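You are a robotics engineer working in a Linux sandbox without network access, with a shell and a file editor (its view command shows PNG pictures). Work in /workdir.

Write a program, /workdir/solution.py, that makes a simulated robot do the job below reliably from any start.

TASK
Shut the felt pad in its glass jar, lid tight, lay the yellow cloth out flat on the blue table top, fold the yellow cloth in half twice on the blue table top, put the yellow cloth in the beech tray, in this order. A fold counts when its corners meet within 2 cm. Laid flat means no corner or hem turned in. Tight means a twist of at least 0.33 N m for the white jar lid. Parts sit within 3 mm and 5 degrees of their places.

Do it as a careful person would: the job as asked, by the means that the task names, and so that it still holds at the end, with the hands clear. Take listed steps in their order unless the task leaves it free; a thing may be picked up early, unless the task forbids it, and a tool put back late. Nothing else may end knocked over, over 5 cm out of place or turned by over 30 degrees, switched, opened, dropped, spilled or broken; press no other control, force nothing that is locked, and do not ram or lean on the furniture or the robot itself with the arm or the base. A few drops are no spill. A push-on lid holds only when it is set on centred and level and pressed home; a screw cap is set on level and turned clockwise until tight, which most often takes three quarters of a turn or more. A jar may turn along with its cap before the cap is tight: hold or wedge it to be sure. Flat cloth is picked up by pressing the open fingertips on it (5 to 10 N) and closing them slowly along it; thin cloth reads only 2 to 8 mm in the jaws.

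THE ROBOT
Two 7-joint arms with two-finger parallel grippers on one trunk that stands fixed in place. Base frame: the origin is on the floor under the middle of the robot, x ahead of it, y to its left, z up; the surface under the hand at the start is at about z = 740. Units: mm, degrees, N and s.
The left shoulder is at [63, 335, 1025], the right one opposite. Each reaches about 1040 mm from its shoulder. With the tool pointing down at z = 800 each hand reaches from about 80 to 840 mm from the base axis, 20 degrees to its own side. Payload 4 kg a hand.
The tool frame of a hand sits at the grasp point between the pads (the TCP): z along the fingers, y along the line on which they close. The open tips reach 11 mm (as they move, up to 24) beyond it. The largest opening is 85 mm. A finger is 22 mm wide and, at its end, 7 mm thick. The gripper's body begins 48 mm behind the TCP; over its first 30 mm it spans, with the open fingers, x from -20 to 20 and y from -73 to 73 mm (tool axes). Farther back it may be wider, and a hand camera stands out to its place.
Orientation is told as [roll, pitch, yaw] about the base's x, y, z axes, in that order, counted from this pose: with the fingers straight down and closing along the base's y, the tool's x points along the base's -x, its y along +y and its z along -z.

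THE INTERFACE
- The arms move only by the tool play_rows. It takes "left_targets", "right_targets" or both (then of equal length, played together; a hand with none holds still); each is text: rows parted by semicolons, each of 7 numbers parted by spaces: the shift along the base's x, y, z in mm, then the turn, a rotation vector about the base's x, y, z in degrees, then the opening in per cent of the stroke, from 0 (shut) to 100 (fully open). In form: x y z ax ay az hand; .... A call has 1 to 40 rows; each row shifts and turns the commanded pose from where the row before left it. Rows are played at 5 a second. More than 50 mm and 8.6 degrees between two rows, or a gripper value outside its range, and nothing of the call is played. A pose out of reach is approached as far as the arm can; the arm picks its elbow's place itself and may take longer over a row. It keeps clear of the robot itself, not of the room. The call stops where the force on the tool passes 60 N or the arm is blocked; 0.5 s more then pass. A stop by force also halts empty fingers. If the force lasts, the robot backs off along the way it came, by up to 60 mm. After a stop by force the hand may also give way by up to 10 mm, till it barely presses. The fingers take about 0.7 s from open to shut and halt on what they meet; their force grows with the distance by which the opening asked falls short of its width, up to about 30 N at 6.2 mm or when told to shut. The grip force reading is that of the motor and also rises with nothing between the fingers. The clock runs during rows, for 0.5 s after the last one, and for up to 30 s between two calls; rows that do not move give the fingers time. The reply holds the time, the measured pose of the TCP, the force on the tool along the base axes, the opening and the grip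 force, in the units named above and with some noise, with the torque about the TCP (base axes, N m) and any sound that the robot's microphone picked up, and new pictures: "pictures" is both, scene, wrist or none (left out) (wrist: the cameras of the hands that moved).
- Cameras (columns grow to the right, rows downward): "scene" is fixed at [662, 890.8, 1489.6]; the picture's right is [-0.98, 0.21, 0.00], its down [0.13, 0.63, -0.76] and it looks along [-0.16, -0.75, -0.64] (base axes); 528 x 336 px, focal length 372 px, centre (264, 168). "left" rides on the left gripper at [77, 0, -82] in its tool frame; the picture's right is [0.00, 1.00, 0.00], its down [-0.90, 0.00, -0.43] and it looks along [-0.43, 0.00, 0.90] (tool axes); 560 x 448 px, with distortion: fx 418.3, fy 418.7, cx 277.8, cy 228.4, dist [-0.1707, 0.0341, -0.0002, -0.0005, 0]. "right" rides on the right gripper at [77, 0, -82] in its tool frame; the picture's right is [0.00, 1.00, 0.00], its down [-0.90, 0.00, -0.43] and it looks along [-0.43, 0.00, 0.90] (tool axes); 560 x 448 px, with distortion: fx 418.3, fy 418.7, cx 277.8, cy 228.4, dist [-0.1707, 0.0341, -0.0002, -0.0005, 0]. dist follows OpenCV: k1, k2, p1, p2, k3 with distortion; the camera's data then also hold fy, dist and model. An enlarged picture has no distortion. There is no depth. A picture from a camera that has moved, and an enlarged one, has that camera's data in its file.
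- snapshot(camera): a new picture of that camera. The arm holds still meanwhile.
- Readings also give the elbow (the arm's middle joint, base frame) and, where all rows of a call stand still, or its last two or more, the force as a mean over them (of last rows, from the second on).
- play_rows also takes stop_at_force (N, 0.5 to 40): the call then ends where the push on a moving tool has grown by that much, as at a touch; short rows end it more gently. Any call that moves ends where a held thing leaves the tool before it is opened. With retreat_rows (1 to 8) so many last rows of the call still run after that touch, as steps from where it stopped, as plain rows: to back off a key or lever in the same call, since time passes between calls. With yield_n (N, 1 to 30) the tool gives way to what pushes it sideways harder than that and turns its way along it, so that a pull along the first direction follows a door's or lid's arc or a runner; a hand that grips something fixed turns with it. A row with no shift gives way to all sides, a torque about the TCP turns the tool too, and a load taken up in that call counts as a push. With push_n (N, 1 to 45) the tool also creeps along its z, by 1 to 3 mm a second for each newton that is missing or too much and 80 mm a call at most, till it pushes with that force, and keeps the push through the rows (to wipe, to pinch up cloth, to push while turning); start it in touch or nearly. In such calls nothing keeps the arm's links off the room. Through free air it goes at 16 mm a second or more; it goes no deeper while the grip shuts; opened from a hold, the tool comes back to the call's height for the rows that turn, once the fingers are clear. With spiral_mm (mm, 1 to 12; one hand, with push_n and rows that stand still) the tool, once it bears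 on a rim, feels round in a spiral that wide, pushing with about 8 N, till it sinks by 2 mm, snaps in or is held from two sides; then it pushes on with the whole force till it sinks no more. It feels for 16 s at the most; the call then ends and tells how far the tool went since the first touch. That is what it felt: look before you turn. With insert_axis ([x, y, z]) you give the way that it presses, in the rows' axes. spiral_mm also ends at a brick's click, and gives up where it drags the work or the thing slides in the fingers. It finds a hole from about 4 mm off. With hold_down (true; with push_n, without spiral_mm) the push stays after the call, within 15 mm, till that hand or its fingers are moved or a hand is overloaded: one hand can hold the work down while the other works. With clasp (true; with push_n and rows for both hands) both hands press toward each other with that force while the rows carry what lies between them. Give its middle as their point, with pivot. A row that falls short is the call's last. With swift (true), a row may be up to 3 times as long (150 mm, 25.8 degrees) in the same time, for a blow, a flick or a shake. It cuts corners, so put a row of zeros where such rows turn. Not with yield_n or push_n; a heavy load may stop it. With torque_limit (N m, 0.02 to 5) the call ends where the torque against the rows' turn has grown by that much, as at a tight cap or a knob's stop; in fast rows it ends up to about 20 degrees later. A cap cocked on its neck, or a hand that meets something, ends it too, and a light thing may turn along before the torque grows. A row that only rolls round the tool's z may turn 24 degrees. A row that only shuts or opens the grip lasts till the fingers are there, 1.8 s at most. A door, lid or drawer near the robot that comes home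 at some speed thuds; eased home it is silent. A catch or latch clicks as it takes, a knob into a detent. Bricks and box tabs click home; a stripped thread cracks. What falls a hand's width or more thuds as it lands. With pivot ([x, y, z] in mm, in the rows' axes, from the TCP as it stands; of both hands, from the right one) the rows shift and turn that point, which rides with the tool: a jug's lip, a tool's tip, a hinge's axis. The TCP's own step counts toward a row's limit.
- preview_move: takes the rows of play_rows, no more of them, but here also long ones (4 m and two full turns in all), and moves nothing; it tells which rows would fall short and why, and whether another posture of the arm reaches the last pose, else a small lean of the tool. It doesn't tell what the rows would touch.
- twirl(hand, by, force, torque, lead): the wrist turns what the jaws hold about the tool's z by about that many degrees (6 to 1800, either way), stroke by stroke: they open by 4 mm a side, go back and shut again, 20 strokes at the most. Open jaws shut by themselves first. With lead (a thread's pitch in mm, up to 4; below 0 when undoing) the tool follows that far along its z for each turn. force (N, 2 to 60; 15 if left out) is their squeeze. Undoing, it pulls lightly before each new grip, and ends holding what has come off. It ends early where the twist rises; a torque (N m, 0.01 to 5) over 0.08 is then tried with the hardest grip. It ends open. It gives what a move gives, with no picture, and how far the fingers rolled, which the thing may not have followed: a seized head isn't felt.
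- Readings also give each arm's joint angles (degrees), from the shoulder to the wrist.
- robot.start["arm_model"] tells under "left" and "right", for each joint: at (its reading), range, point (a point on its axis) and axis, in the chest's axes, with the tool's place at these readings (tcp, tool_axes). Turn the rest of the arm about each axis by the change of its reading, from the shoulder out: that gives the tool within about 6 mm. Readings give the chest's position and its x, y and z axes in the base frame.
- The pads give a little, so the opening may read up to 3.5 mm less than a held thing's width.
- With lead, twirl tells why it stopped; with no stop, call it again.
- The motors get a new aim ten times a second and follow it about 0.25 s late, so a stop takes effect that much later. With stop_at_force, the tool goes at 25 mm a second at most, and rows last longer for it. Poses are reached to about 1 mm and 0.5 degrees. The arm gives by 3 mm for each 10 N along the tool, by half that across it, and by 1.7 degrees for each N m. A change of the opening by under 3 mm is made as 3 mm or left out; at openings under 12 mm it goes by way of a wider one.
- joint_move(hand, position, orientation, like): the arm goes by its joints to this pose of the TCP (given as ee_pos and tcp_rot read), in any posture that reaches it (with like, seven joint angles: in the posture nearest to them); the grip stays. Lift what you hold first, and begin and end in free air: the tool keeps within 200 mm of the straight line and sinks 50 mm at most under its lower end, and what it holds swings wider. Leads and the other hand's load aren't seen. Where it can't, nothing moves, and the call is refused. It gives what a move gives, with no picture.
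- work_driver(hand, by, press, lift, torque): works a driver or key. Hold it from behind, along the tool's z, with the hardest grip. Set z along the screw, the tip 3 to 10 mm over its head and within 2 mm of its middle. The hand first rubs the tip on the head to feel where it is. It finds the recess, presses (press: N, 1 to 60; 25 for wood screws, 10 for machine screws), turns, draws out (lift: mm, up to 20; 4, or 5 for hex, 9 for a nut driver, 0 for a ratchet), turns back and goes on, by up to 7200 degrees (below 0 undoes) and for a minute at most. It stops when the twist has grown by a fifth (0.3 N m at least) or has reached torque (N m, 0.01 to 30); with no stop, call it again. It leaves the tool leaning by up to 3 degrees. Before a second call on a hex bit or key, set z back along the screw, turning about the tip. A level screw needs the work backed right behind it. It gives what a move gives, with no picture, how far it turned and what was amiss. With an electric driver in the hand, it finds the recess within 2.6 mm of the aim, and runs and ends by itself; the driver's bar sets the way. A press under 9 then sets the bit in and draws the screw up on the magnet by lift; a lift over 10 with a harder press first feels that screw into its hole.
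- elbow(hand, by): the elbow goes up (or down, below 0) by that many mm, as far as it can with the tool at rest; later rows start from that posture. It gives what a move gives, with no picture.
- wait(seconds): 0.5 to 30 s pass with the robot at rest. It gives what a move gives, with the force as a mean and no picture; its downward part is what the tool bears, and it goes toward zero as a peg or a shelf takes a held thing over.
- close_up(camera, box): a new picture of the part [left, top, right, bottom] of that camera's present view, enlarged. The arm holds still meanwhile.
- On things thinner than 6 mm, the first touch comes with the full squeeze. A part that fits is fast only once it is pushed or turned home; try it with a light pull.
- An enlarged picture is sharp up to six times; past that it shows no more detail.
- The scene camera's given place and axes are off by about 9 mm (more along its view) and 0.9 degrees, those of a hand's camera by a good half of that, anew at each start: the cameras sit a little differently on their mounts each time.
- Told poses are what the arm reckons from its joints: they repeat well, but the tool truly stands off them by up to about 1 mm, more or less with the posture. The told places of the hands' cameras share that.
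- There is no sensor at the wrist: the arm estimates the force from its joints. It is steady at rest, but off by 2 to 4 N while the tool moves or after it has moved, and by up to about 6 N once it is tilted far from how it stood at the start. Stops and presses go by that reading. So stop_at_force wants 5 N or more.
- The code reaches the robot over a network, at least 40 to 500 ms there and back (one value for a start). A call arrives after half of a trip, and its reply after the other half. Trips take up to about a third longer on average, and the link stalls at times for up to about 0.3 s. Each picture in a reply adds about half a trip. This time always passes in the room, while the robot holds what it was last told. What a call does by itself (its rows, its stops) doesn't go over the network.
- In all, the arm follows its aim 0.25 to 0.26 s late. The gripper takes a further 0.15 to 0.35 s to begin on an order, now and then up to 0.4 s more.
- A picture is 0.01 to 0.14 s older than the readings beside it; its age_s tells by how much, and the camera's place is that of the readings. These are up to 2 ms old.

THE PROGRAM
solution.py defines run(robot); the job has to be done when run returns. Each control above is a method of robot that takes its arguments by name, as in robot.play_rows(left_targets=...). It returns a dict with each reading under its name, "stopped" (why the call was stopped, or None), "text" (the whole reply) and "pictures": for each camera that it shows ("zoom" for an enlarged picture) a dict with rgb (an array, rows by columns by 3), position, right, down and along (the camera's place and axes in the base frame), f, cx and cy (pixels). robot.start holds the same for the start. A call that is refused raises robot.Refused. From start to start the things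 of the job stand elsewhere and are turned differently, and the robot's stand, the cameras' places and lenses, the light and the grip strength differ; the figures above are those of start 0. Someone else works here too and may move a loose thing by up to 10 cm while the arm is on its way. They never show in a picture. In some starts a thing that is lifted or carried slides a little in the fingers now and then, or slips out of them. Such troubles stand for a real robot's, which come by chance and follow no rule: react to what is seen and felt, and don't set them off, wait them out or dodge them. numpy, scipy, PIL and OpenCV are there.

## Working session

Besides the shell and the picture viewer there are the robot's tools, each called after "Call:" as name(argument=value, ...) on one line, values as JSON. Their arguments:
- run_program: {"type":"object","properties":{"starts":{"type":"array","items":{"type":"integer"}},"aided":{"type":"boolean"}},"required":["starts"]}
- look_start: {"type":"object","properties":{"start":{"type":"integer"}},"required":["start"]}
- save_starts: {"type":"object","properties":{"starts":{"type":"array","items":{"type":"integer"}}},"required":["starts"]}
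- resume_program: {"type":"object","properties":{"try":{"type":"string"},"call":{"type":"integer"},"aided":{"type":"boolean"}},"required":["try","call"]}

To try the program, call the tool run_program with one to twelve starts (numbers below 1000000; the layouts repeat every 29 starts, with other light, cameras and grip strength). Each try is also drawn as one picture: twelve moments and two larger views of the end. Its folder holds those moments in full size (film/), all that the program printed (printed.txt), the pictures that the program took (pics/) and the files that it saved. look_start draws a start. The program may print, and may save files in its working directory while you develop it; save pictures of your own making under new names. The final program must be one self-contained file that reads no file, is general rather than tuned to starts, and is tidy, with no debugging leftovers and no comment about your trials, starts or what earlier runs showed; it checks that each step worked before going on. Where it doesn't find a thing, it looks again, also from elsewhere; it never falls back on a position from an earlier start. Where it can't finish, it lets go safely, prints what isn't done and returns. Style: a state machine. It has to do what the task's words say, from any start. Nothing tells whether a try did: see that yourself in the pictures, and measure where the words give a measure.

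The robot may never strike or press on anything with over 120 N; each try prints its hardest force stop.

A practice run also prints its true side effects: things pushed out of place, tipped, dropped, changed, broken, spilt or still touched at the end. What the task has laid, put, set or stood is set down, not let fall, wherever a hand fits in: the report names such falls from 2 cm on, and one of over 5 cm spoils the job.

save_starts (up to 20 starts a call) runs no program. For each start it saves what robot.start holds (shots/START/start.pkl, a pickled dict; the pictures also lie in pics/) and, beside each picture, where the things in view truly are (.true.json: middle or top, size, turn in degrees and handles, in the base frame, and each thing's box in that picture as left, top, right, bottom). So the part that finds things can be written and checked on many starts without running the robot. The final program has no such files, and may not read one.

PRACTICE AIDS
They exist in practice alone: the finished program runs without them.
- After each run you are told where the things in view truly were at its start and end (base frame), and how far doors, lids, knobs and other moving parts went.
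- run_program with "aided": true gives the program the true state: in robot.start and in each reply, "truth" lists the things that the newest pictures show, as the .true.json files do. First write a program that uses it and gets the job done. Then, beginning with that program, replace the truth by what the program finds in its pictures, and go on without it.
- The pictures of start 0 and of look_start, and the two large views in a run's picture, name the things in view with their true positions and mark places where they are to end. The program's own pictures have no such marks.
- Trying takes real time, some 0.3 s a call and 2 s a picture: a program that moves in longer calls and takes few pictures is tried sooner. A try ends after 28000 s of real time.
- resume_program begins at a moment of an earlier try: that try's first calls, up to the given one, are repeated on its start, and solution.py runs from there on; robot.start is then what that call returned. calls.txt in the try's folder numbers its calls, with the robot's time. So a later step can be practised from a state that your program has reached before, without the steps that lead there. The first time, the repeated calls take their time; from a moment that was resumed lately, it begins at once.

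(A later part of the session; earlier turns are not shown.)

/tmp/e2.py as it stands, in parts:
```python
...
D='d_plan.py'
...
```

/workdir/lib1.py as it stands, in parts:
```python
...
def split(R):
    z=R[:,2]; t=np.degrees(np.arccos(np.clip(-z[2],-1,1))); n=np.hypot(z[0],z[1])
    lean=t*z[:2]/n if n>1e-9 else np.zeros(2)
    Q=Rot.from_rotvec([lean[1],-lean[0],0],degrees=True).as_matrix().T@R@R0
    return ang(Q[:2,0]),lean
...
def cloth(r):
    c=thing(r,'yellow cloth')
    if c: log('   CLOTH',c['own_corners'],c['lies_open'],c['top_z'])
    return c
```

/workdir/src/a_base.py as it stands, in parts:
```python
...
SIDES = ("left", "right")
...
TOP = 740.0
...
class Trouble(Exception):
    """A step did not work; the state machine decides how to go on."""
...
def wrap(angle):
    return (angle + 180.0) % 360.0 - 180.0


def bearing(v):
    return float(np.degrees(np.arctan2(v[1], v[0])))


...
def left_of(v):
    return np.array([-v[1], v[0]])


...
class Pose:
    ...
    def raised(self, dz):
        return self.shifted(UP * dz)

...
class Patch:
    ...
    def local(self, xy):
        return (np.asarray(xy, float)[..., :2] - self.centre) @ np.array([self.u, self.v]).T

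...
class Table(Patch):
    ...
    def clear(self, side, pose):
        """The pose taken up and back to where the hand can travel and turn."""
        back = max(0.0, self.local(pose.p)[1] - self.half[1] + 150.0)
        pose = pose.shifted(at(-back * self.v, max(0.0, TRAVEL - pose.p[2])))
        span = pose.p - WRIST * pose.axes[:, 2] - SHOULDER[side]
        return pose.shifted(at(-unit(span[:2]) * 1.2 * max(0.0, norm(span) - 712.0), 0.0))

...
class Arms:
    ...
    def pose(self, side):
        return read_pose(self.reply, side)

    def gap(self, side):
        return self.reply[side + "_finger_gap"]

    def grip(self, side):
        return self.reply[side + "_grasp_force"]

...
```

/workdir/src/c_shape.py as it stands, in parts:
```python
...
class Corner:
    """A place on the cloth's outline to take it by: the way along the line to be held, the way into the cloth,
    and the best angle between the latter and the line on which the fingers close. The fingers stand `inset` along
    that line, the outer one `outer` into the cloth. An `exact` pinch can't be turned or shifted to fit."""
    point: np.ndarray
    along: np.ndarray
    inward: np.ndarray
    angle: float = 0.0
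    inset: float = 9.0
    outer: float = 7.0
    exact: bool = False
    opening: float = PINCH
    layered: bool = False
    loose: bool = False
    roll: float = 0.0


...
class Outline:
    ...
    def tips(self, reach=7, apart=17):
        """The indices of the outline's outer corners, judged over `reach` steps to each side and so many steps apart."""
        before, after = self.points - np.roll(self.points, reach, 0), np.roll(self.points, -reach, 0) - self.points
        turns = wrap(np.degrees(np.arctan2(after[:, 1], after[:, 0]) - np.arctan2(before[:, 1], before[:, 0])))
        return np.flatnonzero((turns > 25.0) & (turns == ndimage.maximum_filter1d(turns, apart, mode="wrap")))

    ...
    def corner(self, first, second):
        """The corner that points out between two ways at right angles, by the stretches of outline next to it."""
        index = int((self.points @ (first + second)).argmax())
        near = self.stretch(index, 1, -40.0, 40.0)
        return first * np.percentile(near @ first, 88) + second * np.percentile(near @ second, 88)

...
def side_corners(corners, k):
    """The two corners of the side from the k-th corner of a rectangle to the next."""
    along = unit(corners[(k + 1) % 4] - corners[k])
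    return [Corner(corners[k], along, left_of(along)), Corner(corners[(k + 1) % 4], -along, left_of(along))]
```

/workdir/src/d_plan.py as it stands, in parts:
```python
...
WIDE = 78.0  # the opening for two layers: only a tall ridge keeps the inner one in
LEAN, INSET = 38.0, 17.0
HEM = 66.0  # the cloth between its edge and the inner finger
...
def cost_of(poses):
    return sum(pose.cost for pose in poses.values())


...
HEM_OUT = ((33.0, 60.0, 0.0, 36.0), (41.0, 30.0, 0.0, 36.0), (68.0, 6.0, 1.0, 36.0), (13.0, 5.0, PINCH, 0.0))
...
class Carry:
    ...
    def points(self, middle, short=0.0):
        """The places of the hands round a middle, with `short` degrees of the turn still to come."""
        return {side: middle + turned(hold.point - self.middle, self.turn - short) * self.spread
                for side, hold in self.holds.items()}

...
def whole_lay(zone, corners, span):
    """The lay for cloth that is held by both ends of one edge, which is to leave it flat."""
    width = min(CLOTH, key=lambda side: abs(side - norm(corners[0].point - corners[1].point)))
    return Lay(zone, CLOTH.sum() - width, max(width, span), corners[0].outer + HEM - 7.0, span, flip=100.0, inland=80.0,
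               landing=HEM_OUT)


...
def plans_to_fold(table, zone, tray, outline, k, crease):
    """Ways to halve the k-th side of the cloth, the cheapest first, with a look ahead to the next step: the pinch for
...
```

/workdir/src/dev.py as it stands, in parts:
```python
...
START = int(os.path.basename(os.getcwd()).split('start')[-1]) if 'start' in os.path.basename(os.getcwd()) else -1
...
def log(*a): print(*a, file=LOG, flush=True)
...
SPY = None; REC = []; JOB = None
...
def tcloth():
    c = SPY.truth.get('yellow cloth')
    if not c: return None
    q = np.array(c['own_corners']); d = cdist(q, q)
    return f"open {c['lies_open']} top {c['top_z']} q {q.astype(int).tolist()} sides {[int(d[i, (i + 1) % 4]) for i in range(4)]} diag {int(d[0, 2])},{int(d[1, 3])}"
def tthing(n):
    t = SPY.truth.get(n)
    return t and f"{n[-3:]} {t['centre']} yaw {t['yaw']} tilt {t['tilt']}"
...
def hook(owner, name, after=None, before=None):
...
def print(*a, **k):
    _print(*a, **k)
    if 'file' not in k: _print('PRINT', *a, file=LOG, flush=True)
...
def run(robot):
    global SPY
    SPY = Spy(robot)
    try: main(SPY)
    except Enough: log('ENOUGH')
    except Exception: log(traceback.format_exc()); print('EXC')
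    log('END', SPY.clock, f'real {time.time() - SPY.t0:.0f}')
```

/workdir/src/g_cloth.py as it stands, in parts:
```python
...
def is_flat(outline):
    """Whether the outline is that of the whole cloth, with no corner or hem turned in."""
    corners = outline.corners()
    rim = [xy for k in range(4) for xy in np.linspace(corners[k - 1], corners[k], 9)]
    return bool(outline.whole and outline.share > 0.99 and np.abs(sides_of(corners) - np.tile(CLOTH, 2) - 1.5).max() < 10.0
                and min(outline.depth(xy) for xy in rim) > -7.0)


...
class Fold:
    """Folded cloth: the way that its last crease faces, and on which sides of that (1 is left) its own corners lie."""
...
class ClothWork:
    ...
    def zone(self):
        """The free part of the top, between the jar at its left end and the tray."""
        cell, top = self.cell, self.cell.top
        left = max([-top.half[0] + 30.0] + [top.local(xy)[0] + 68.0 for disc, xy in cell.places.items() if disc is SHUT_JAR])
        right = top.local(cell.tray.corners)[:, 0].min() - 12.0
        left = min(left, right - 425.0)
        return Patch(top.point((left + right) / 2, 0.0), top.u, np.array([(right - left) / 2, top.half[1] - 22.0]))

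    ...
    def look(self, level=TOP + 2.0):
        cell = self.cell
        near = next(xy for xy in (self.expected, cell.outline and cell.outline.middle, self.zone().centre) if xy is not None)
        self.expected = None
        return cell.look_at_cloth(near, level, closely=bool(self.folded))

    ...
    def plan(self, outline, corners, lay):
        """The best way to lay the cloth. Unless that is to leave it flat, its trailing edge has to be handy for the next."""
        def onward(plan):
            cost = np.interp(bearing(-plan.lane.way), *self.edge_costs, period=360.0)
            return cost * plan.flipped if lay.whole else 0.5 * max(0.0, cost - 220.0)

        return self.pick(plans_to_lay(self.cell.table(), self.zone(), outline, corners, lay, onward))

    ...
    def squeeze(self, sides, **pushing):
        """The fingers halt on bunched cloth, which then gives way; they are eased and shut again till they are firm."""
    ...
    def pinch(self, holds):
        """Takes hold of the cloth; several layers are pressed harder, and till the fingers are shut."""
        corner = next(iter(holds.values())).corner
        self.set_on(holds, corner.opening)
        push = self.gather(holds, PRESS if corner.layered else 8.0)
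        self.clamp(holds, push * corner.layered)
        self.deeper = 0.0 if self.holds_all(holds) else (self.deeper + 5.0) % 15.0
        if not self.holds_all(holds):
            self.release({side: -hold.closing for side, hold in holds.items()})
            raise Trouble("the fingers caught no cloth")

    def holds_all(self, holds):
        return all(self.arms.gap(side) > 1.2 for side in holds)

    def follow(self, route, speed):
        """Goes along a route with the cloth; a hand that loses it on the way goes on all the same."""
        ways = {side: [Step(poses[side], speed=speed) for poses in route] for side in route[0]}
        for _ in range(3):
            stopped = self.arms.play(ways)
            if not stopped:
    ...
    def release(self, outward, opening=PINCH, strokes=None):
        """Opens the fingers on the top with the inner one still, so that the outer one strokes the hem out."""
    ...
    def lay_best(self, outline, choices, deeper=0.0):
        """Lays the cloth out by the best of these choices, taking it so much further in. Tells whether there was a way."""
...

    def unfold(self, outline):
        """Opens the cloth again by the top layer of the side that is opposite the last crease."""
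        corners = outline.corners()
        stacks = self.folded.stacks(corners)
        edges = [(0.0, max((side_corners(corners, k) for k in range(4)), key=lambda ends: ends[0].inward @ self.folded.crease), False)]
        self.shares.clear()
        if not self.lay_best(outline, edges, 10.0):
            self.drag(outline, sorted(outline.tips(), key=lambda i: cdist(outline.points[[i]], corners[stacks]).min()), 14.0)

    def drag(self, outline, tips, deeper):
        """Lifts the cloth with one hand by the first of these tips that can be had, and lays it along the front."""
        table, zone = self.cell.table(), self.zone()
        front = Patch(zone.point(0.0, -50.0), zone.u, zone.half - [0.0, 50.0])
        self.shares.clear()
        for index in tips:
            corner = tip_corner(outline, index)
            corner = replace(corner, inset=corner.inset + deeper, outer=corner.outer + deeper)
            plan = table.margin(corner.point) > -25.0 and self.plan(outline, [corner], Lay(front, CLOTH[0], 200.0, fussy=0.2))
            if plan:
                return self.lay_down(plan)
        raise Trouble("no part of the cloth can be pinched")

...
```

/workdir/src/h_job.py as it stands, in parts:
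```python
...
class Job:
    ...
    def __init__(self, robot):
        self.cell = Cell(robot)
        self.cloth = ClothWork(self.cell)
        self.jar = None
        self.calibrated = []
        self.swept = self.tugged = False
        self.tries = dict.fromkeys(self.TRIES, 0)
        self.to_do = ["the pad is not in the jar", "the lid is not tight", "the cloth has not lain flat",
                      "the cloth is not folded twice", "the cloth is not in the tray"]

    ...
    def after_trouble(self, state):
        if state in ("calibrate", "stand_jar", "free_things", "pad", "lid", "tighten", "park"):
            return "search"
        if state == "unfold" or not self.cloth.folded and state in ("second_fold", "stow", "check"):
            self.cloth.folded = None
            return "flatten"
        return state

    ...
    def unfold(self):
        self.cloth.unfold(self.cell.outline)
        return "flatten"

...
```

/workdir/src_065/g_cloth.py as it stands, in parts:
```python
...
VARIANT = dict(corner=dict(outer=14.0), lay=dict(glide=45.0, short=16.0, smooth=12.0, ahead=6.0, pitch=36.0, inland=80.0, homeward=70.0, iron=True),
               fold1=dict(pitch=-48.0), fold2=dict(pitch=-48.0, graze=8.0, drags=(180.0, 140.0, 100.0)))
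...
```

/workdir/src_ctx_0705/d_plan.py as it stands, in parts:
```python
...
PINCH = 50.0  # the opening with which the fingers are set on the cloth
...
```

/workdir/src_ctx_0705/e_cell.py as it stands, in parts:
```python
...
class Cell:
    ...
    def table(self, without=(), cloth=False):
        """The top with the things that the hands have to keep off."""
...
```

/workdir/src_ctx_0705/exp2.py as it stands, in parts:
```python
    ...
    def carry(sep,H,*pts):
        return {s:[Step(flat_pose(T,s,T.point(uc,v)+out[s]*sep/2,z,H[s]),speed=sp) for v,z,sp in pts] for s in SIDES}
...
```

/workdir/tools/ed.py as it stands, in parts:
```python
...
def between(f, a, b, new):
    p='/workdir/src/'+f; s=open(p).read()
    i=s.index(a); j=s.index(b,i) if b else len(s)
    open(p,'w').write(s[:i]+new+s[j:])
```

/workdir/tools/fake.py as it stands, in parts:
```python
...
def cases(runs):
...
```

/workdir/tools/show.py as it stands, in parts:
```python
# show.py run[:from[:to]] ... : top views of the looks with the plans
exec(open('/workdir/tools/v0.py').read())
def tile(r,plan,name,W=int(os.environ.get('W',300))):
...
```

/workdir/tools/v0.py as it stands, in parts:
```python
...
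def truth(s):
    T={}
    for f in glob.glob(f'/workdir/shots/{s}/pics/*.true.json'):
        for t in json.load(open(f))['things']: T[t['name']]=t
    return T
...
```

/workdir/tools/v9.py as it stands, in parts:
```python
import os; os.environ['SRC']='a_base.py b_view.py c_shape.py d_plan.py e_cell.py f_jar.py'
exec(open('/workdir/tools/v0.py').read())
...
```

```bash
cd /workdir && python - <<'EOF'
import sys; sys.path.insert(0,'/workdir/tools'); from ed import *
sub('c_shape.py','''    layered: bool = False
''','''    layered: bool = False
    single: bool = False
''')
sub('g_cloth.py','''            raise Trouble("the fingers caught no cloth")
''','''            raise Trouble("the fingers caught no cloth")
        if corner.single and any(self.arms.gap(side) > 3.1 for side in holds):
            low = {side: self.arms.pose(side) for side in holds}
            self.follow([{side: pose.raised(35.0) for side, pose in low.items()}], 80.0)
            self.squeeze(holds)
            if any(self.arms.gap(side) > 3.1 for side in holds):
                self.follow([low], 80.0)
                self.release({side: -hold.closing for side, hold in holds.items()})
                raise Trouble("the fingers caught more than the top layer")
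''')
between('g_cloth.py','    def unfold(self, outline):','    def drag(','''    def unfold(self, outline, attempt):
        """Opens the cloth again by the top layer of the side that is opposite the last crease.
        A lower ridge takes fewer layers; if none takes just one, any will do."""
        corners = outline.corners()
        stacks = corners[self.folded.stacks(corners)]
        how = dict(opening=(42.0, 35.0, 42.0, PINCH)[min(attempt, 3)], single=attempt < 3)
        ends = max((side_corners(corners, k) for k in range(4)), key=lambda ends: ends[0].inward @ self.folded.crease)
        self.shares.clear()
        if not self.lay_best(outline, [(0.0, [replace(end, **how) for end in ends], False)], 8.0 + 5.0 * attempt % 15.0):
            self.drag(outline, sorted(outline.tips(), key=lambda i: cdist(outline.points[[i]], stacks).min()), 14.0, **how)

''')
sub('g_cloth.py','def drag(self, outline, tips, deeper):','def drag(self, outline, tips, deeper, **how):')
sub('g_cloth.py','outer=corner.outer + deeper)\n','outer=corner.outer + deeper, **how)\n')
sub('d_plan.py','corners[0].outer + HEM - 7.0, span, flip','corners[0].outer + corners[0].opening + 9.0, span, flip')
sub('h_job.py','''        if state == "unfold" or not self.cloth.folded and state in ("second_fold", "stow", "check"):
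            self.cloth.folded = None
            return "flatten"
''','''        if self.unfoldings > 5 or not self.cloth.folded and state in ("second_fold", "stow", "check", "unfold"):
            self.cloth.folded, self.unfoldings = None, 0
            return "flatten"
''')
sub('h_job.py','''        self.cloth.unfold(self.cell.outline)
''','''        self.unfoldings += 1
        self.cloth.unfold(self.cloth.look(TOP + 4.0) if self.unfoldings > 1 else self.cell.outline, self.unfoldings - 1)
        self.unfoldings = 0
''')
sub('h_job.py','''        self.swept = self.tugged = False
''','''        self.swept = self.tugged = False
        self.unfoldings = 0
''')
EOF
cat > src/exp20.py <<'EOF'

STOP = lambda name, clock: name in ('flatten', 'unfold') and clock > 1120
MODE = dict(tags=(), pics=(), name='')
LEAN = 20.0 if START % 2 else -99.0
def PEEKAT(c, tag):
    A = c.arms
    if tag not in MODE['tags'] + MODE['pics']: return
    if tag in MODE['pics']:
        ims = [SPY.snapshot(camera=s)['pictures'][s]['rgb'][:, :, ::-1] for s in SIDES]
        cv2.imwrite(f'my_{SPY.n:03d}_{tag}_{MODE["name"]}.png', np.vstack(ims))
    else: SPY.snapshot(camera='scene')
    log('   now', tag, *[f"{s[0]} {A.gap(s)}/{A.grip(s):.0f}" for s in SIDES], tcloth())
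VARIANTS = dict(A=((33., 60., 0., 36.), (41., 30., 0., 36.), (68., 6., 1., 36.), (13., 5., PINCH, 0.)),
                B=((33., 60., 0., 0.), (41., 30., 0., 0.), (68., 6., 1., 0.), (13., 5., PINCH, 0.)))
COUNT = [START // 2]
def _variant(job):
    global HEM_OUT
    MODE['v'] = 'AB'[COUNT[0] % 2]; HEM_OUT = VARIANTS[MODE['v']]
hook(Job, 'flatten', before=_variant); hook(Job, 'unfold', before=_variant)
def _lay(c, p):
    if p.lay.whole:
        COUNT[0] += 1; log('  VARIANT', MODE['v'])
        MODE.update(tags=(), pics=('back',) if c.cell.outline.share > 0.6 else (), name=MODE['v'])
    elif p.lay.folding: MODE.update(tags=('shut', 'hung', 'landed') if c.folded else ('hung', 'landed'), pics=(), name='f')
    else: MODE.update(tags=(), pics=())
hook(ClothWork, 'lay_down', before=_lay)
hook(ClothWork, 'tow', before=lambda *a: MODE.update(tags=('half', 'shut', 'opened'), pics=(), name='st'))
hook(ClothWork, 'sweep', before=lambda *a: MODE.update(tags=(), pics=()))
_miss = Fold.miss
def _true_miss(self, o):
    who = sys._getframe(1).f_code.co_name
    if who not in ('second_fold', 'stow', 'check'): return _miss(self, o)
    q = np.array(SPY.truth['yellow cloth']['own_corners'], float); D = np.sort(cdist(q, q)[np.triu_indices(4, 1)])
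    return 99. if who == 'check' or (D[1] > 22 if who == 'second_fold' else D[-1] > 45) else 0.
Fold.miss = _true_miss
EOF
tools/b.sh dev.py exp20.py; timeout 280 python tools/fake.py 068_start140 068_start120 2>&1 | cut -c1-200
```

```text
2352 solution.py
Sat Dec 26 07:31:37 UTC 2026
068_start120 97 flatten 0.24 -> flatten ["125/370 [('l', -19, -7), ('r', -42, 115)] c109 t-10 w-180"] 14.1s
068_start120 123 flatten 0.41 -> flatten ["344/378 [('l', -262, -179), ('r', -235, 162)] c113 t-86 w90"] 13.2s
068_start120 149 flatten 0.45 -> flatten ["288/0 [('l', -172, -81), ('r', 54, 97)] c97 t52 w0"] 10.9s
068_start120 172 flatten 0.87 -> flatten ["301/378 [('l', 70, -93), ('r', -230, -80)] c210 t-88 w-180"] 5.8s
068_start120 198 flatten 0.92 -> flatten [] 0.0s
068_start120 211 flatten 0.89 -> flatten ["338/378 [('l', -98, -172), ('r', -124, 164)] c207 t-4 w0"] 8.1s
068_start120 233 flatten 0.88 -> flatten ["334/378 [('l', -199, -185), ('r', -210, 147)] c153 t-2 w-180"] 3.9s
068_start120 262 flatten 1.01 -> flatten ["337/378 [('l', 7, -121), ('r', -329, -125)] c200 t-91 w-180"] 12.5s
068_start120 305 flatten 1.00 -> second_fold ["333/0 [('l', -164, -170), ('r', -156, 162)] c256 t-89 w90"] 2.3s
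068_start120 325 unfold 0.50 -> flatten ["306/378 [('l', 14, -163), ('r', -290, -137)] c199 t-85 w-180"] 2.5s
068_start120 367 flatten 0.58 -> flatten ["315/378 [('l', -290, -172), ('r', -300, 142)] c160 t-2 w-180"] 6.3s
068_start120 396 flatten 0.97 -> flatten [] 0.0s
068_start120 409 flatten 1.01 -> second_fold ["331/0 [('l', -211, -212), ('r', -209, 119)] c250 t-90 w90"] 2.2s
068_start120 429 unfold 0.50 -> flatten ["303/378 [('l', 17, -162), ('r', -285, -153)] c199 t-88 w-180"] 2.3s
068_start120 463 flatten 0.98 -> flatten ["309/378 [('l', -278, -177), ('r', -267, 130)] c156 t2 w-180"] 11.1s
068_start120 493 flatten 0.97 -> flatten [] 0.0s
068_start140 120 flatten 0.26 -> flatten ["178/370 [('l', -50, 149), ('r', -8, -23)] c183 t-13 w-180"] 12.3s
068_start140 146 flatten 0.46 -> flatten ["273/0 [('l', -325, 128), ('r', -306, -143)] c143 t-4 w-180"] 3.7s
068_start140 168 flatten 0.51 -> flatten ["328/378 [('l', -218, 146), ('r', -256, -179)] c252 t7 w0"] 1.5s
068_start140 196 flatten 0.99 -> flatten [] 0.1s
068_start140 219 flatten 1.00 -> second_fold ["353/0 [('l', -124, 138), ('r', -134, -214)] c320 t92 w90"] 2.4s
068_start140 239 unfold 0.50 -> flatten ["327/378 [('l', 6, -137), ('r', -318, -171)] c268 t84 w0"] 2.0s
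068_start140 272 flatten 0.99 -> flatten ["349/378 [('l', -32, 162), ('r', -81, -183)] c215 t8 w0"] 5.2s
068_start140 301 flatten 0.93 -> flatten [] 0.1s
068_start140 324 flatten 0.95 -> flatten ["352/378 [('l', -43, 135), ('r', -38, -216)] c202 t-1 w0"] 3.9s
068_start140 355 flatten 0.94 -> flatten ["357/378 [('l', -28, 157), ('r', -27, -199)] c207 t-0 w0"] 8.6s
068_start140 386 flatten 0.96 -> flatten ["361/378 [('l', -37, 155), ('r', -37, -205)] c207 t0 w0"] 3.5s
068_start140 417 flatten 0.97 -> flatten ["298/378 [('l', 10, -158), ('r', -287, -164)] c261 t89 w0"] 7.9s
068_start140 448 flatten 0.93 -> flatten [] 0.0s
068_start140 461 flatten 0.94 -> flatten ["323/378 [('l', -23, 121), ('r', -18, -201)] c200 t-1 w0"] 2.4s
```

```bash
cd /workdir && cat > /tmp/t1.py <<'EOF'
import sys; sys.argv=['x']; exec(open('/workdir/tools/fake.py').read().split("if __name__")[0])
for name,r,state,job,O,R in cases(['068_start120','068_start140','068_start132','068_start127']):
    if state=='flatten' and is_flat(O):
        c=job.cloth; T=job.cell.top; seen=set()
        plans=heapq.merge(*[plans_to_fold(job.cell.table(),c.zone(),job.cell.tray,O,k,None) for k in range(2)])
        print(name,r['n'],T.local(O.middle))
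        for p in itertools.islice(plans,60):
            w=round(wrap(bearing(p.lane.way)-bearing(T.u)))
            if w in seen: continue
            seen.add(w)
            print('   c%.0f t%.0f w%d over %d edge'%(p.cost,p.carry.turn,w,p.lane.over_edge),T.local(p.lane.edge).round(),'pinch %.0f'%cost_of(p.carry.holds),[(s[0],int(x.lean@p.lane.way),int(x.lean@left_of(p.lane.way)),int(x.cost)) for s,x in p.run[-1].items()])
EOF
timeout 250 python /tmp/t1.py
```

```text
068_start120 305 [-159.    -3.7]
   c256 t-89 w90 over 1 edge [ -77. -205.] pinch 4 [('l', 24, 0, 119), ('r', -36, 0, 18)]
   c167 t-66 w-68 over 0 edge [-137.   40.] pinch 4 [('l', -48, 0, 1), ('r', -35, -24, 34)]
   c182 t-89 w-90 over 0 edge [-77. -19.] pinch 4 [('l', -48, 0, 1), ('r', -36, 35, 43)]
068_start120 409 [-208.7  -46.2]
   c250 t-90 w90 over 1 edge [ -76. -205.] pinch 0 [('l', 24, 0, 118), ('r', -36, 0, 18)]
   c162 t-67 w-68 over 0 edge [-137.   40.] pinch 0 [('l', -48, 0, 0), ('r', -24, 0, 36)]
   c175 t-90 w-90 over 0 edge [-76. -19.] pinch 0 [('l', -48, 0, 0), ('r', -35, 36, 43)]
068_start127 338 [-96.  -23.6]
   c225 t-88 w90 over 1 edge [-141. -212.] pinch 11 [('l', 24, 0, 113), ('r', -48, 0, 0)]
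   c180 t-88 w-90 over 0 edge [-141.  -37.] pinch 11 [('l', -48, 0, 3), ('r', -36, 35, 43)]
   c189 t-65 w-68 over 0 edge [-186.   35.] pinch 11 [('l', -47, 0, 3), ('r', -35, -24, 34)]
068_start132 424 [-134.8   11.1]
   c365 t92 w90 over 1 edge [-149. -210.] pinch 41 [('l', -36, 0, 22), ('r', 36, 12, 143)]
   c691 t2 w0 over 0 edge [-147.  -22.] pinch 45 [('l', -36, 23, 32), ('r', -48, 11, 17)]
   c807 t2 w-180 over 0 edge [-85.   0.] pinch 41 [('l', -48, -11, 8), ('r', 11, -36, 118)]
068_start140 219 [-131.3  -39. ]
   c320 t92 w90 over 1 edge [-146. -209.] pinch 20 [('l', -36, 0, 19), ('r', 36, 0, 134)]
   c683 t2 w0 over 0 edge [-173.  -22.] pinch 20 [('l', -24, 23, 51), ('r', -48, 11, 11)]
   c784 t2 w-180 over 0 edge [-139.    0.] pinch 20 [('l', -48, -11, 6), ('r', 11, -36, 120)]
```

```bash
cd /workdir && python - <<'EOF'
import sys; sys.path.insert(0,'/workdir/tools'); from ed import *
sub('d_plan.py','''            return None
        return (1.5 if lay.folding else 0.5) * cost_of(plan.run[-1]) + unironed
''','''            return None
        if lay.folding and max(pose.lean @ plan.lane.way for pose in plan.run[-1].values()) > -20.0:
            return None
        return (1.0 if lay.folding else 0.5) * cost_of(plan.run[-1]) + unironed
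''')
EOF
tools/b.sh dev.py exp20.py; timeout 250 python /tmp/t1.py; cat tools/pipe.py
```

```text
2354 solution.py
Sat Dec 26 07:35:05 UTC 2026
068_start120 305 [-159.    -3.7]
   c129 t-89 w-90 over 0 edge [-165.  -19.] pinch 4 [('l', -48, 0, 1), ('r', -48, 11, 8)]
   c148 t-66 w-68 over 0 edge [-137.   40.] pinch 4 [('l', -48, 0, 1), ('r', -35, -24, 34)]
   c616 t1 w-180 over 0 edge [-35. -28.] pinch 4 [('l', -47, -12, 6), ('r', -35, -36, 43)]
068_start120 409 [-208.7  -46.2]
   c123 t-90 w-90 over 0 edge [-165.  -19.] pinch 0 [('l', -48, 0, 0), ('r', -48, 11, 8)]
   c142 t-67 w-68 over 0 edge [-137.   40.] pinch 0 [('l', -48, 0, 0), ('r', -35, -24, 34)]
   c613 t0 w-180 over 0 edge [-35. -28.] pinch 0 [('l', -48, -12, 8), ('r', -35, -36, 43)]
068_start127 338 [-96.  -23.6]
   c157 t-88 w-90 over 0 edge [-141.  -37.] pinch 11 [('l', -48, 0, 3), ('r', -36, 35, 43)]
   c170 t-65 w-68 over 0 edge [-186.   35.] pinch 11 [('l', -47, 0, 3), ('r', -35, -24, 34)]
   c613 t2 w-180 over 0 edge [-104.  -24.] pinch 11 [('l', -48, -12, 6), ('r', -36, -24, 41)]
068_start132 424 [-134.8   11.1]
   c666 t2 w0 over 0 edge [-147.  -22.] pinch 45 [('l', -36, 23, 32), ('r', -48, 11, 17)]
   c670 t70 w-112 over 0 edge [-134.   35.] pinch 41 [('l', -48, 0, 4), ('r', -48, -11, 17)]
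068_start140 219 [-131.3  -39. ]
   c641 t2 w0 over 0 edge [-212.  -22.] pinch 20 [('l', -36, 23, 33), ('r', -48, 11, 9)]
# ideal kinematic run-through per layout
import sys,glob,pickle,os
A=sys.argv[1:]
sys.argv=['x']; exec(open('/workdir/tools/fake.py').read().split("if __name__")[0])
class Fake2(Fake):
    def reply(s):
        r=Fake.reply(s)
        for h in SIDES: r[h+'_grasp_force']=30.
        return r
def rect(c,u,a,b): return Outline.through(Patch(np.array(c),np.array(u),np.array([a,b])/2).corners)
def layouts():
    have={}
    for d in sorted(glob.glob('/workdir/runs/0[2-9]*')):
        if not os.path.exists(d+'/states.pkl'): continue
        S=pickle.load(open(d+'/states.pkl','rb')); s=int(d.split('start')[1])
        v=[v for v in S.values() if v['state']=='flatten']
        if v: have[s%29]=v[0]
    return have
def make(st):
    st=fancy(st); R=Fake2(); job=Job(R)
    vars(job.cell).update(st['cell']); vars(job).update(st['job'])
    R.P={h:(job.cell.top.rest(h).p,job.cell.top.rest(h).axes) for h in SIDES}; job.cell.arms.reply=R.reply()
    return job
def one(k,st,flip):
    job=make(st); c=job.cloth; T=job.cell.top; Z=c.zone(); P=[]; f=c.lay_down; c.lay_down=lambda p:(P.append(p),f(p)); out=[f'{k:2d} z{2*Z.half[0]:.0f}']
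    dims=CLOTH[::-1] if flip else CLOTH
    O=rect(Z.point(0,-15),T.u,*dims); c.trail=T.v; t=time.time()
    e=c.edge_costs; out.append('E'+str([int(x) for x in e[1]]))
    I=[]; g=Carry.iron
    def spy(*a): r=g(*a); I.append(len(r)); return r
    Carry.iron=spy
    def tell(): p=P[-1]; out.append(f"[{'I%d '%I.pop() if I else ''}{p.carry.span:.0f} t{p.carry.turn:.0f}{'f'*p.flipped} w{wrap(bearing(p.lane.way)-bearing(T.u)):.0f} c{p.cost:.0f} @{T.local(p.lane.edge).astype(int)}]"); return p
    try:
        # far hem tucked: needs two lays
        O=rect(Z.point(0,-28),T.u,dims[0],dims[1]-26)
        for i in range(4):
            job.cell.outline=O; c.spread_out(O); p=tell()
            w=CLOTH.sum()-p.lay.length
            if not p.flipped and (p.lane.over_edge or i and abs(p.carry.turn)<10): O=rect(p.lane.edge+p.lane.way*p.lay.length/2,left_of(p.lane.way),w,p.lay.length); break
            O=rect(p.lane.edge+p.lane.way*(p.lay.length/2+13),left_of(p.lane.way),w,p.lay.length-26)
        out.append('F1')
        if not c.fold(O): return out+['NOFOLD1']
        p=tell(); O=rect(p.lane.edge+p.lane.way*p.lay.length/2,left_of(p.lane.way),p.lay.width,p.lay.length)
        if not c.fold(O): return out+['NOFOLD2']
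        p=tell(); out.append('tilt '+str([int(norm(h.lean)) for h in p.carry.holds.values()])); O=rect(p.lane.edge+p.lane.way*p.lay.length/2,left_of(p.lane.way),p.lay.width,p.lay.length)
        direct=len(routes_to_tow(job.cell.table(),O,c.folded.crease,partial(tows,T,job.cell.tray)))
        out.append(f'direct {direct}')
        if c.tow(O,tugs): O=Outline(O.points+p.lane.way*TUG)
        else: out.append('notug')
        out.append('stow' if c.tow(O,partial(tows,T,job.cell.tray)) else 'NOSTOW')
    except Trouble as e: out.append('TROUBLE '+str(e))
    Carry.iron=g
    return out+[f'{time.time()-t:.0f}s']
if __name__=='__main__':
    L=layouts()
    from multiprocessing import Pool
    with Pool(2) as pool:
        for o in pool.starmap(one,[(k,L[k],k%2) for k in sorted(L) if not A or str(k) in A]): print(' '.join(o))
```

```bash
cd /workdir && sed -i 's/^LEAN, INSET = 38.0, 17.0/LEAN, INSET = -99.0, 17.0/' src/d_plan.py && tools/b.sh dev.py exp20.py; timeout 100 python /tmp/t1.py | tail -9; sed -i 's/for i in range(4):/for i in range(0):/; s/O=rect(Z.point(0,-28),T.u,dims\[0\],dims\[1\]-26)/O=rect(Z.point(0,-15),T.u,*dims)/; s/^    e=c.edge_costs.*//' tools/pipe.py;  timeout 200 python tools/pipe.py 10 15 16 24 4 11 22 7 20 3
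```

```text
2354 solution.py
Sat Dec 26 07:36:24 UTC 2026
068_start127 338 [-96.  -23.6]
   c157 t-88 w-90 over 0 edge [-141.  -37.] pinch 11 [('l', -48, 0, 3), ('r', -36, 35, 43)]
   c170 t-65 w-68 over 0 edge [-186.   35.] pinch 11 [('l', -47, 0, 3), ('r', -35, -24, 34)]
   c613 t2 w-180 over 0 edge [-104.  -24.] pinch 11 [('l', -48, -12, 6), ('r', -36, -24, 41)]
068_start132 424 [-134.8   11.1]
   c666 t2 w0 over 0 edge [-147.  -22.] pinch 45 [('l', -36, 23, 32), ('r', -48, 11, 17)]
   c670 t70 w-112 over 0 edge [-134.   35.] pinch 41 [('l', -48, 0, 4), ('r', -48, -11, 17)]
068_start140 219 [-131.3  -39. ]
   c641 t2 w0 over 0 edge [-212.  -22.] pinch 20 [('l', -36, 23, 33), ('r', -48, 11, 9)]
 3 z556 F1 [325 t-0f w-90 c72 @[-168    4]] [160 t0 w0 c156 @[-214  -58]] tilt [24, 8] direct 4 stow 20s
 4 z532 F1 [325 t-90f w-90 c130 @[-167  -17]] [160 t0 w0 c182 @[-246 -111]] tilt [24, 0] direct 4 stow 12s
 7 z465 F1 [354 t90 w90 c46 @[-161 -209]] [145 t0 w-180 c203 @[-69   0]] tilt [16, 0] direct 3 stow 8s
10 z459 F1 NOFOLD1
11 z513 F1 [354 t-90 w-90 c155 @[-141  -38]] [146 t-22 w-22 c181 @[-235  -59]] tilt [32, 0] direct 4 stow 11s
15 z507 F1 [354 t-0 w0 c649 @[-171  -18]] NOFOLD2
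16 z488 F1 [325 t0 w0 c650 @[-152  -36]] NOFOLD2
20 z533 F1 [325 t90f w90 c59 @[-124 -208]] [160 t0f w0 c76 @[-165   57]] tilt [8, 0] direct 12 stow 9s
22 z437 F1 [325 t-0 w0 c692 @[-214  -36]] NOFOLD2
24 z434 F1 [325 t0f w0 c650 @[-212  -35]] NOFOLD2
```

```bash
cd /workdir && cat tools/zz.py; K=s python tools/zz.py 068; for s in 120 140 132; do grep -A22 "fold True span 3" runs/068_start$s/log.txt | grep "PLAN\|gather<\|clamp<\|follow\|slip" | head -9 | cut -c1-235; done
```

```text
# zz.py run ... : enlarged top views of the folded looks, contrast raised
exec(open('/workdir/tools/v0.py').read())
def ztile(r,name,W=620,span=260,gain=4.0):
    T=Table(*r['top']); v=View(r['zoom'],r['view']['mount'],r['view']['cast']); O=Outline(r['points']); c=O.middle
    t=r['truth'].get('yellow cloth'); q=np.array(t['own_corners'])
    if O.share>0.4: span=420
    sc=span/W; uu,vv=np.meshgrid((np.arange(W)-W/2)*sc,(W/2-np.arange(W))*sc); xy=c+uu[...,None]*T.u+vv[...,None]*T.v
    im=v.sample(v.picture['rgb'],xy,TOP+5); g=im[...,:2].mean(2); m=np.median(g[W//2-40:W//2+40,W//2-40:W//2+40])
    im=np.clip(150+(g-m)/m*150*gain,0,255).astype(np.uint8); im=cv2.cvtColor(im,cv2.COLOR_GRAY2BGR)
    px=lambda p:(int((p[:2]-c)@T.u/sc+W/2),int(W/2-(p[:2]-c)@T.v/sc))
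    for p in q: cv2.circle(im,px(p),3,(0,0,255),1); cv2.putText(im,str(int(p[2]-740)),(px(p)[0]+4,px(p)[1]),0,0.4,(0,255,0),1)
    cv2.putText(im,f"{name} n{r['n']} {O.share:.3f} {r['zoom']['rgb'].shape}",(2,12),0,0.45,(255,255,0),1)
    return im
if __name__=='__main__':
    tiles=[]
    for a in sys.argv[1:]:
        for d in sorted(glob.glob(f'/workdir/runs/{a}*')):
            R=pickle.load(open(f'{d}/rec.pkl','rb'))
            tiles+=[ztile(r,d.split('start')[1]) for r in R if r['kind']=='look' and r.get('crease') is not None and 'zoom' in r and (os.environ.get('K','q')=='q')==(Outline(r['points']).share<0.4)]
    grid(tiles,int(os.environ.get('C',3)))
  PLAN fold True span 333->0.0 cost 130 turn -89 way 90 edge [-120 -205] l[-164 -170] cl-1 tilt8 r[-156  162] cl-1 tilt0
[313] 758.1s 8r gather<pinch {'push_n': 9.0} |l [ 499.  -262.6  765.8] h-47 l[ 6 -6] F[-2.   0.8  9.6] Mz0.25 gap 13.6/1 |r [ 723.6 -497.3  766. ] h134 l[0 0] F[1.2 3.4 9.3] Mz-0.11 gap 13.2/1
[314] 765.2s 6r clamp<pinch  |l [ 498.5 -261.7  766.7] h-47 l[ 6 -6] F[-1.5 -0.8  5. ] Mz0.27 gap 2.8/8 |r [ 722.7 -497.1  765.7] h134 l[0 0] F[1.9 3.  3.9] Mz-0.05 gap 2.4/39
[316] 771.2s 16r follow<lay_down  |l [ 644.7 -194.7  989.7] h-135 l[ 17 -17] F[-1.9 -0.3  0.8] Mz0.16 gap 2.4/39 |r [ 422.8 -429.5  992.3] h45 l[0 0] F[2.3 2.9 0.1] Mz-0.1 gap 2.4/39
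[317] 773.0s 5r follow<lay_down  |l [ 517.4 -120.7  996. ] h-135 l[0 0] F[-0.3  1.   0.6] Mz0.23 gap 2.4/39 |r [ 290.4 -345.8  994.6] h45 l[0 0] F[ 1.1  0.8 -1.5] Mz0.21 gap 2.4/39
[319] 777.6s 13r follow<lay_down  |l [ 640.7 -242.   796.2] h-135 l[ 17 -17] F[-1.8  0.9  0.7] Mz0.07 gap 2.4/39 |r [ 429.9 -486.2  793.1] h45 l[-26  25] F[ 0.6  1.7 -1.9] Mz0.06 gap 2.4/39
[320] 778.9s 3r follow<lay_down  |l [ 655.3 -257.3  770.3] h-135 l[ 17 -17] F[-0.8  1.6  2.3] Mz-0.03 gap 2.4/39 |r [ 444.5 -501.5  768.4] h45 l[-26  25] F[ 1.3  2.6 -1.4] Mz0.26 gap 2.4/38
[321] 782.0s 12r slip_off<lay_down  |l [ 650.6 -251.8  859.7] h-135 l[ 17 -17] F[-0.9  1.3  1.5] Mz0.08 gap 24.0/0 |r [ 455.8 -512.   857.8] h45 l[-25  25] F[ 0.7  1.  -1.8] Mz0.06 gap 24.4/0
  PLAN fold False span 298->378.0 cost 198 turn -85 whole way -180 edge [ 22 -16] l[   8 -153] cl116 tilt24 r[-287 -126] cl86 tilt0
  PLAN fold True span 353->0.0 cost 160 turn 92 way 90 edge [-175 -209] l[-124  138] cl-2 tilt8 r[-134 -214] cl-2 tilt24
[227] 585.8s 8r gather<pinch {'push_n': 9.0} |l [645.  626.1 766.6] h-136 l[6 6] F[1.8 1.9 8.5] Mz-0.16 gap 13.1/1 |r [384.  378.6 766.2] h44 l[18 17] F[ 0.4 -3.7  7.8] Mz-0.01 gap 12.8/2
[228] 592.6s 6r clamp<pinch  |l [643.5 625.7 769.5] h-136 l[6 6] F[-1.2  0.5  5.9] Mz-0.23 gap 2.3/37 |r [383.5 378.5 766.8] h44 l[17 17] F[ 2.1 -0.9  3.5] Mz0.24 gap 5.9/8
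[230] 600.2s 17r follow<lay_down  |l [376.2 545.1 981.2] h-45 l[0 0] F[ 3.   0.7 -1. ] Mz0.08 gap 2.0/37 |r [614.3 286.2 976.7] h135 l[26 25] F[-0.4 -0.5 -2.4] Mz0.19 gap 2.3/37
[231] 602.4s 6r follow<lay_down  |l [192.4 509.4 984.1] h-45 l[0 0] F[ 1.8 -0.9 -1.6] Mz-0.08 gap 2.0/37 |r [440.3 256.3 984. ] h135 l[9 8] F[ 0.2 -0.1 -0.6] Mz0.08 gap 2.3/37
[233] 608.6s 15r follow<lay_down  |l [330.4 645.9 789.8] h-45 l[-34 -34] F[ 1.3  0.3 -1.7] Mz-0.04 gap 2.0/37 |r [556.5 373.5 792.3] h135 l[25 25] F[-0.9 -0.4 -2.3] Mz0.04 gap 2.3/37
[234] 610.0s 3r follow<lay_down  |l [340.3 656.9 769.6] h-45 l[-25 -26] F[ 1.2  0.7 -1.7] Mz-0.02 gap 2.0/36 |r [574.7 383.8 771.6] h135 l[17 34] F[-1.4 -1.4 -0.5] Mz-0.03 gap 2.3/38
[235] 613.4s 12r slip_off<lay_down  |l [351.1 669.1 857.6] h-45 l[-26 -26] F[-0.2 -0.2 -3. ] Mz-0.02 gap 23.6/0 |r [568.9 367.  858.3] h135 l[17 34] F[-0.7  0.1 -1.5] Mz-0.15 gap 23.6/0
  PLAN fold False span 319->378.0 cost 270 turn 84 whole way 0 edge [-324    0] l[   3 -127] cl95 tilt0 r[-313 -161] cl65 tilt48
  PLAN fold True span 352->0.0 cost 185 turn 92 way 90 edge [-148 -209] l[-126  187] cl-2 tilt24 r[-141 -164] cl-2 tilt40
[433] 1078.6s 8r gather<pinch {'push_n': 9.0} |l [634.8 701.6 767.4] h-137 l[18 16] F[-0.6 -0.3  9.4] Mz0.04 gap 12.0/1 |r [372.  458.9 765.5] h43 l[30 28] F[1.6 0.6 9.1] Mz0.23 gap 12.0/2
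[434] 1085.4s 6r clamp<pinch  |l [633.  702.2 767.3] h-137 l[18 16] F[-1.7  0.2  3.5] Mz-0.04 gap 2.1/42 |r [371.2 458.6 766.4] h43 l[30 28] F[0.8 2.  5.5] Mz0.18 gap 2.9/17
[435] 1091.3s 21r follow<lay_down  |l [360.2 568.5 984.3] h-44 l[0 0] F[0.3 0.4 0.6] Mz-0.14 gap 2.1/42 |r [599.8 310.6 979. ] h136 l[25 25] F[0.5 0.2 2.2] Mz0.36 gap 2.5/16
[436] 1093.4s 6r follow<lay_down  |l [175.6 533.7 986. ] h-44 l[0 0] F[0.7 1.7 4.4] Mz0.02 gap 2.1/42 |r [426.8 278.5 986.9] h136 l[ 0 17] F[-0.2  0.2  0.6] Mz-0.11 gap 2.5/16
[438] 1099.6s 15r follow<lay_down  |l [311.6 671.6 789.7] h-44 l[-33 -34] F[1.3 0.5 2.7] Mz-0.13 gap 2.1/42 |r [539.7 402.  794.5] h135 l[25 26] F[0.5 0.8 1.5] Mz0.15 gap 2.5/16
[439] 1101.1s 3r follow<lay_down  |l [322.9 682.7 770.2] h-45 l[-26 -26] F[0.6 0.6 2. ] Mz0.06 gap 2.1/42 |r [558.1 411.6 770.5] h135 l[17 34] F[-0.3  0.8  2.3] Mz0.12 gap 2.5/16
[440] 1104.3s 12r slip_off<lay_down  |l [334.5 694.2 857.2] h-45 l[-25 -26] F[ 0.8 -0.6  2.5] Mz-0.28 gap 23.9/0 |r [554.2 394.4 857.9] h135 l[17 34] F[1.3 0.1 1.7] Mz0.02 gap 23.9/0
  PLAN fold False span 308->378.0 cost 274 turn 87 whole way 0 edge [-277  -20] l[  24 -147] cl90 tilt0 r[-282 -162] cl45 tilt48
```

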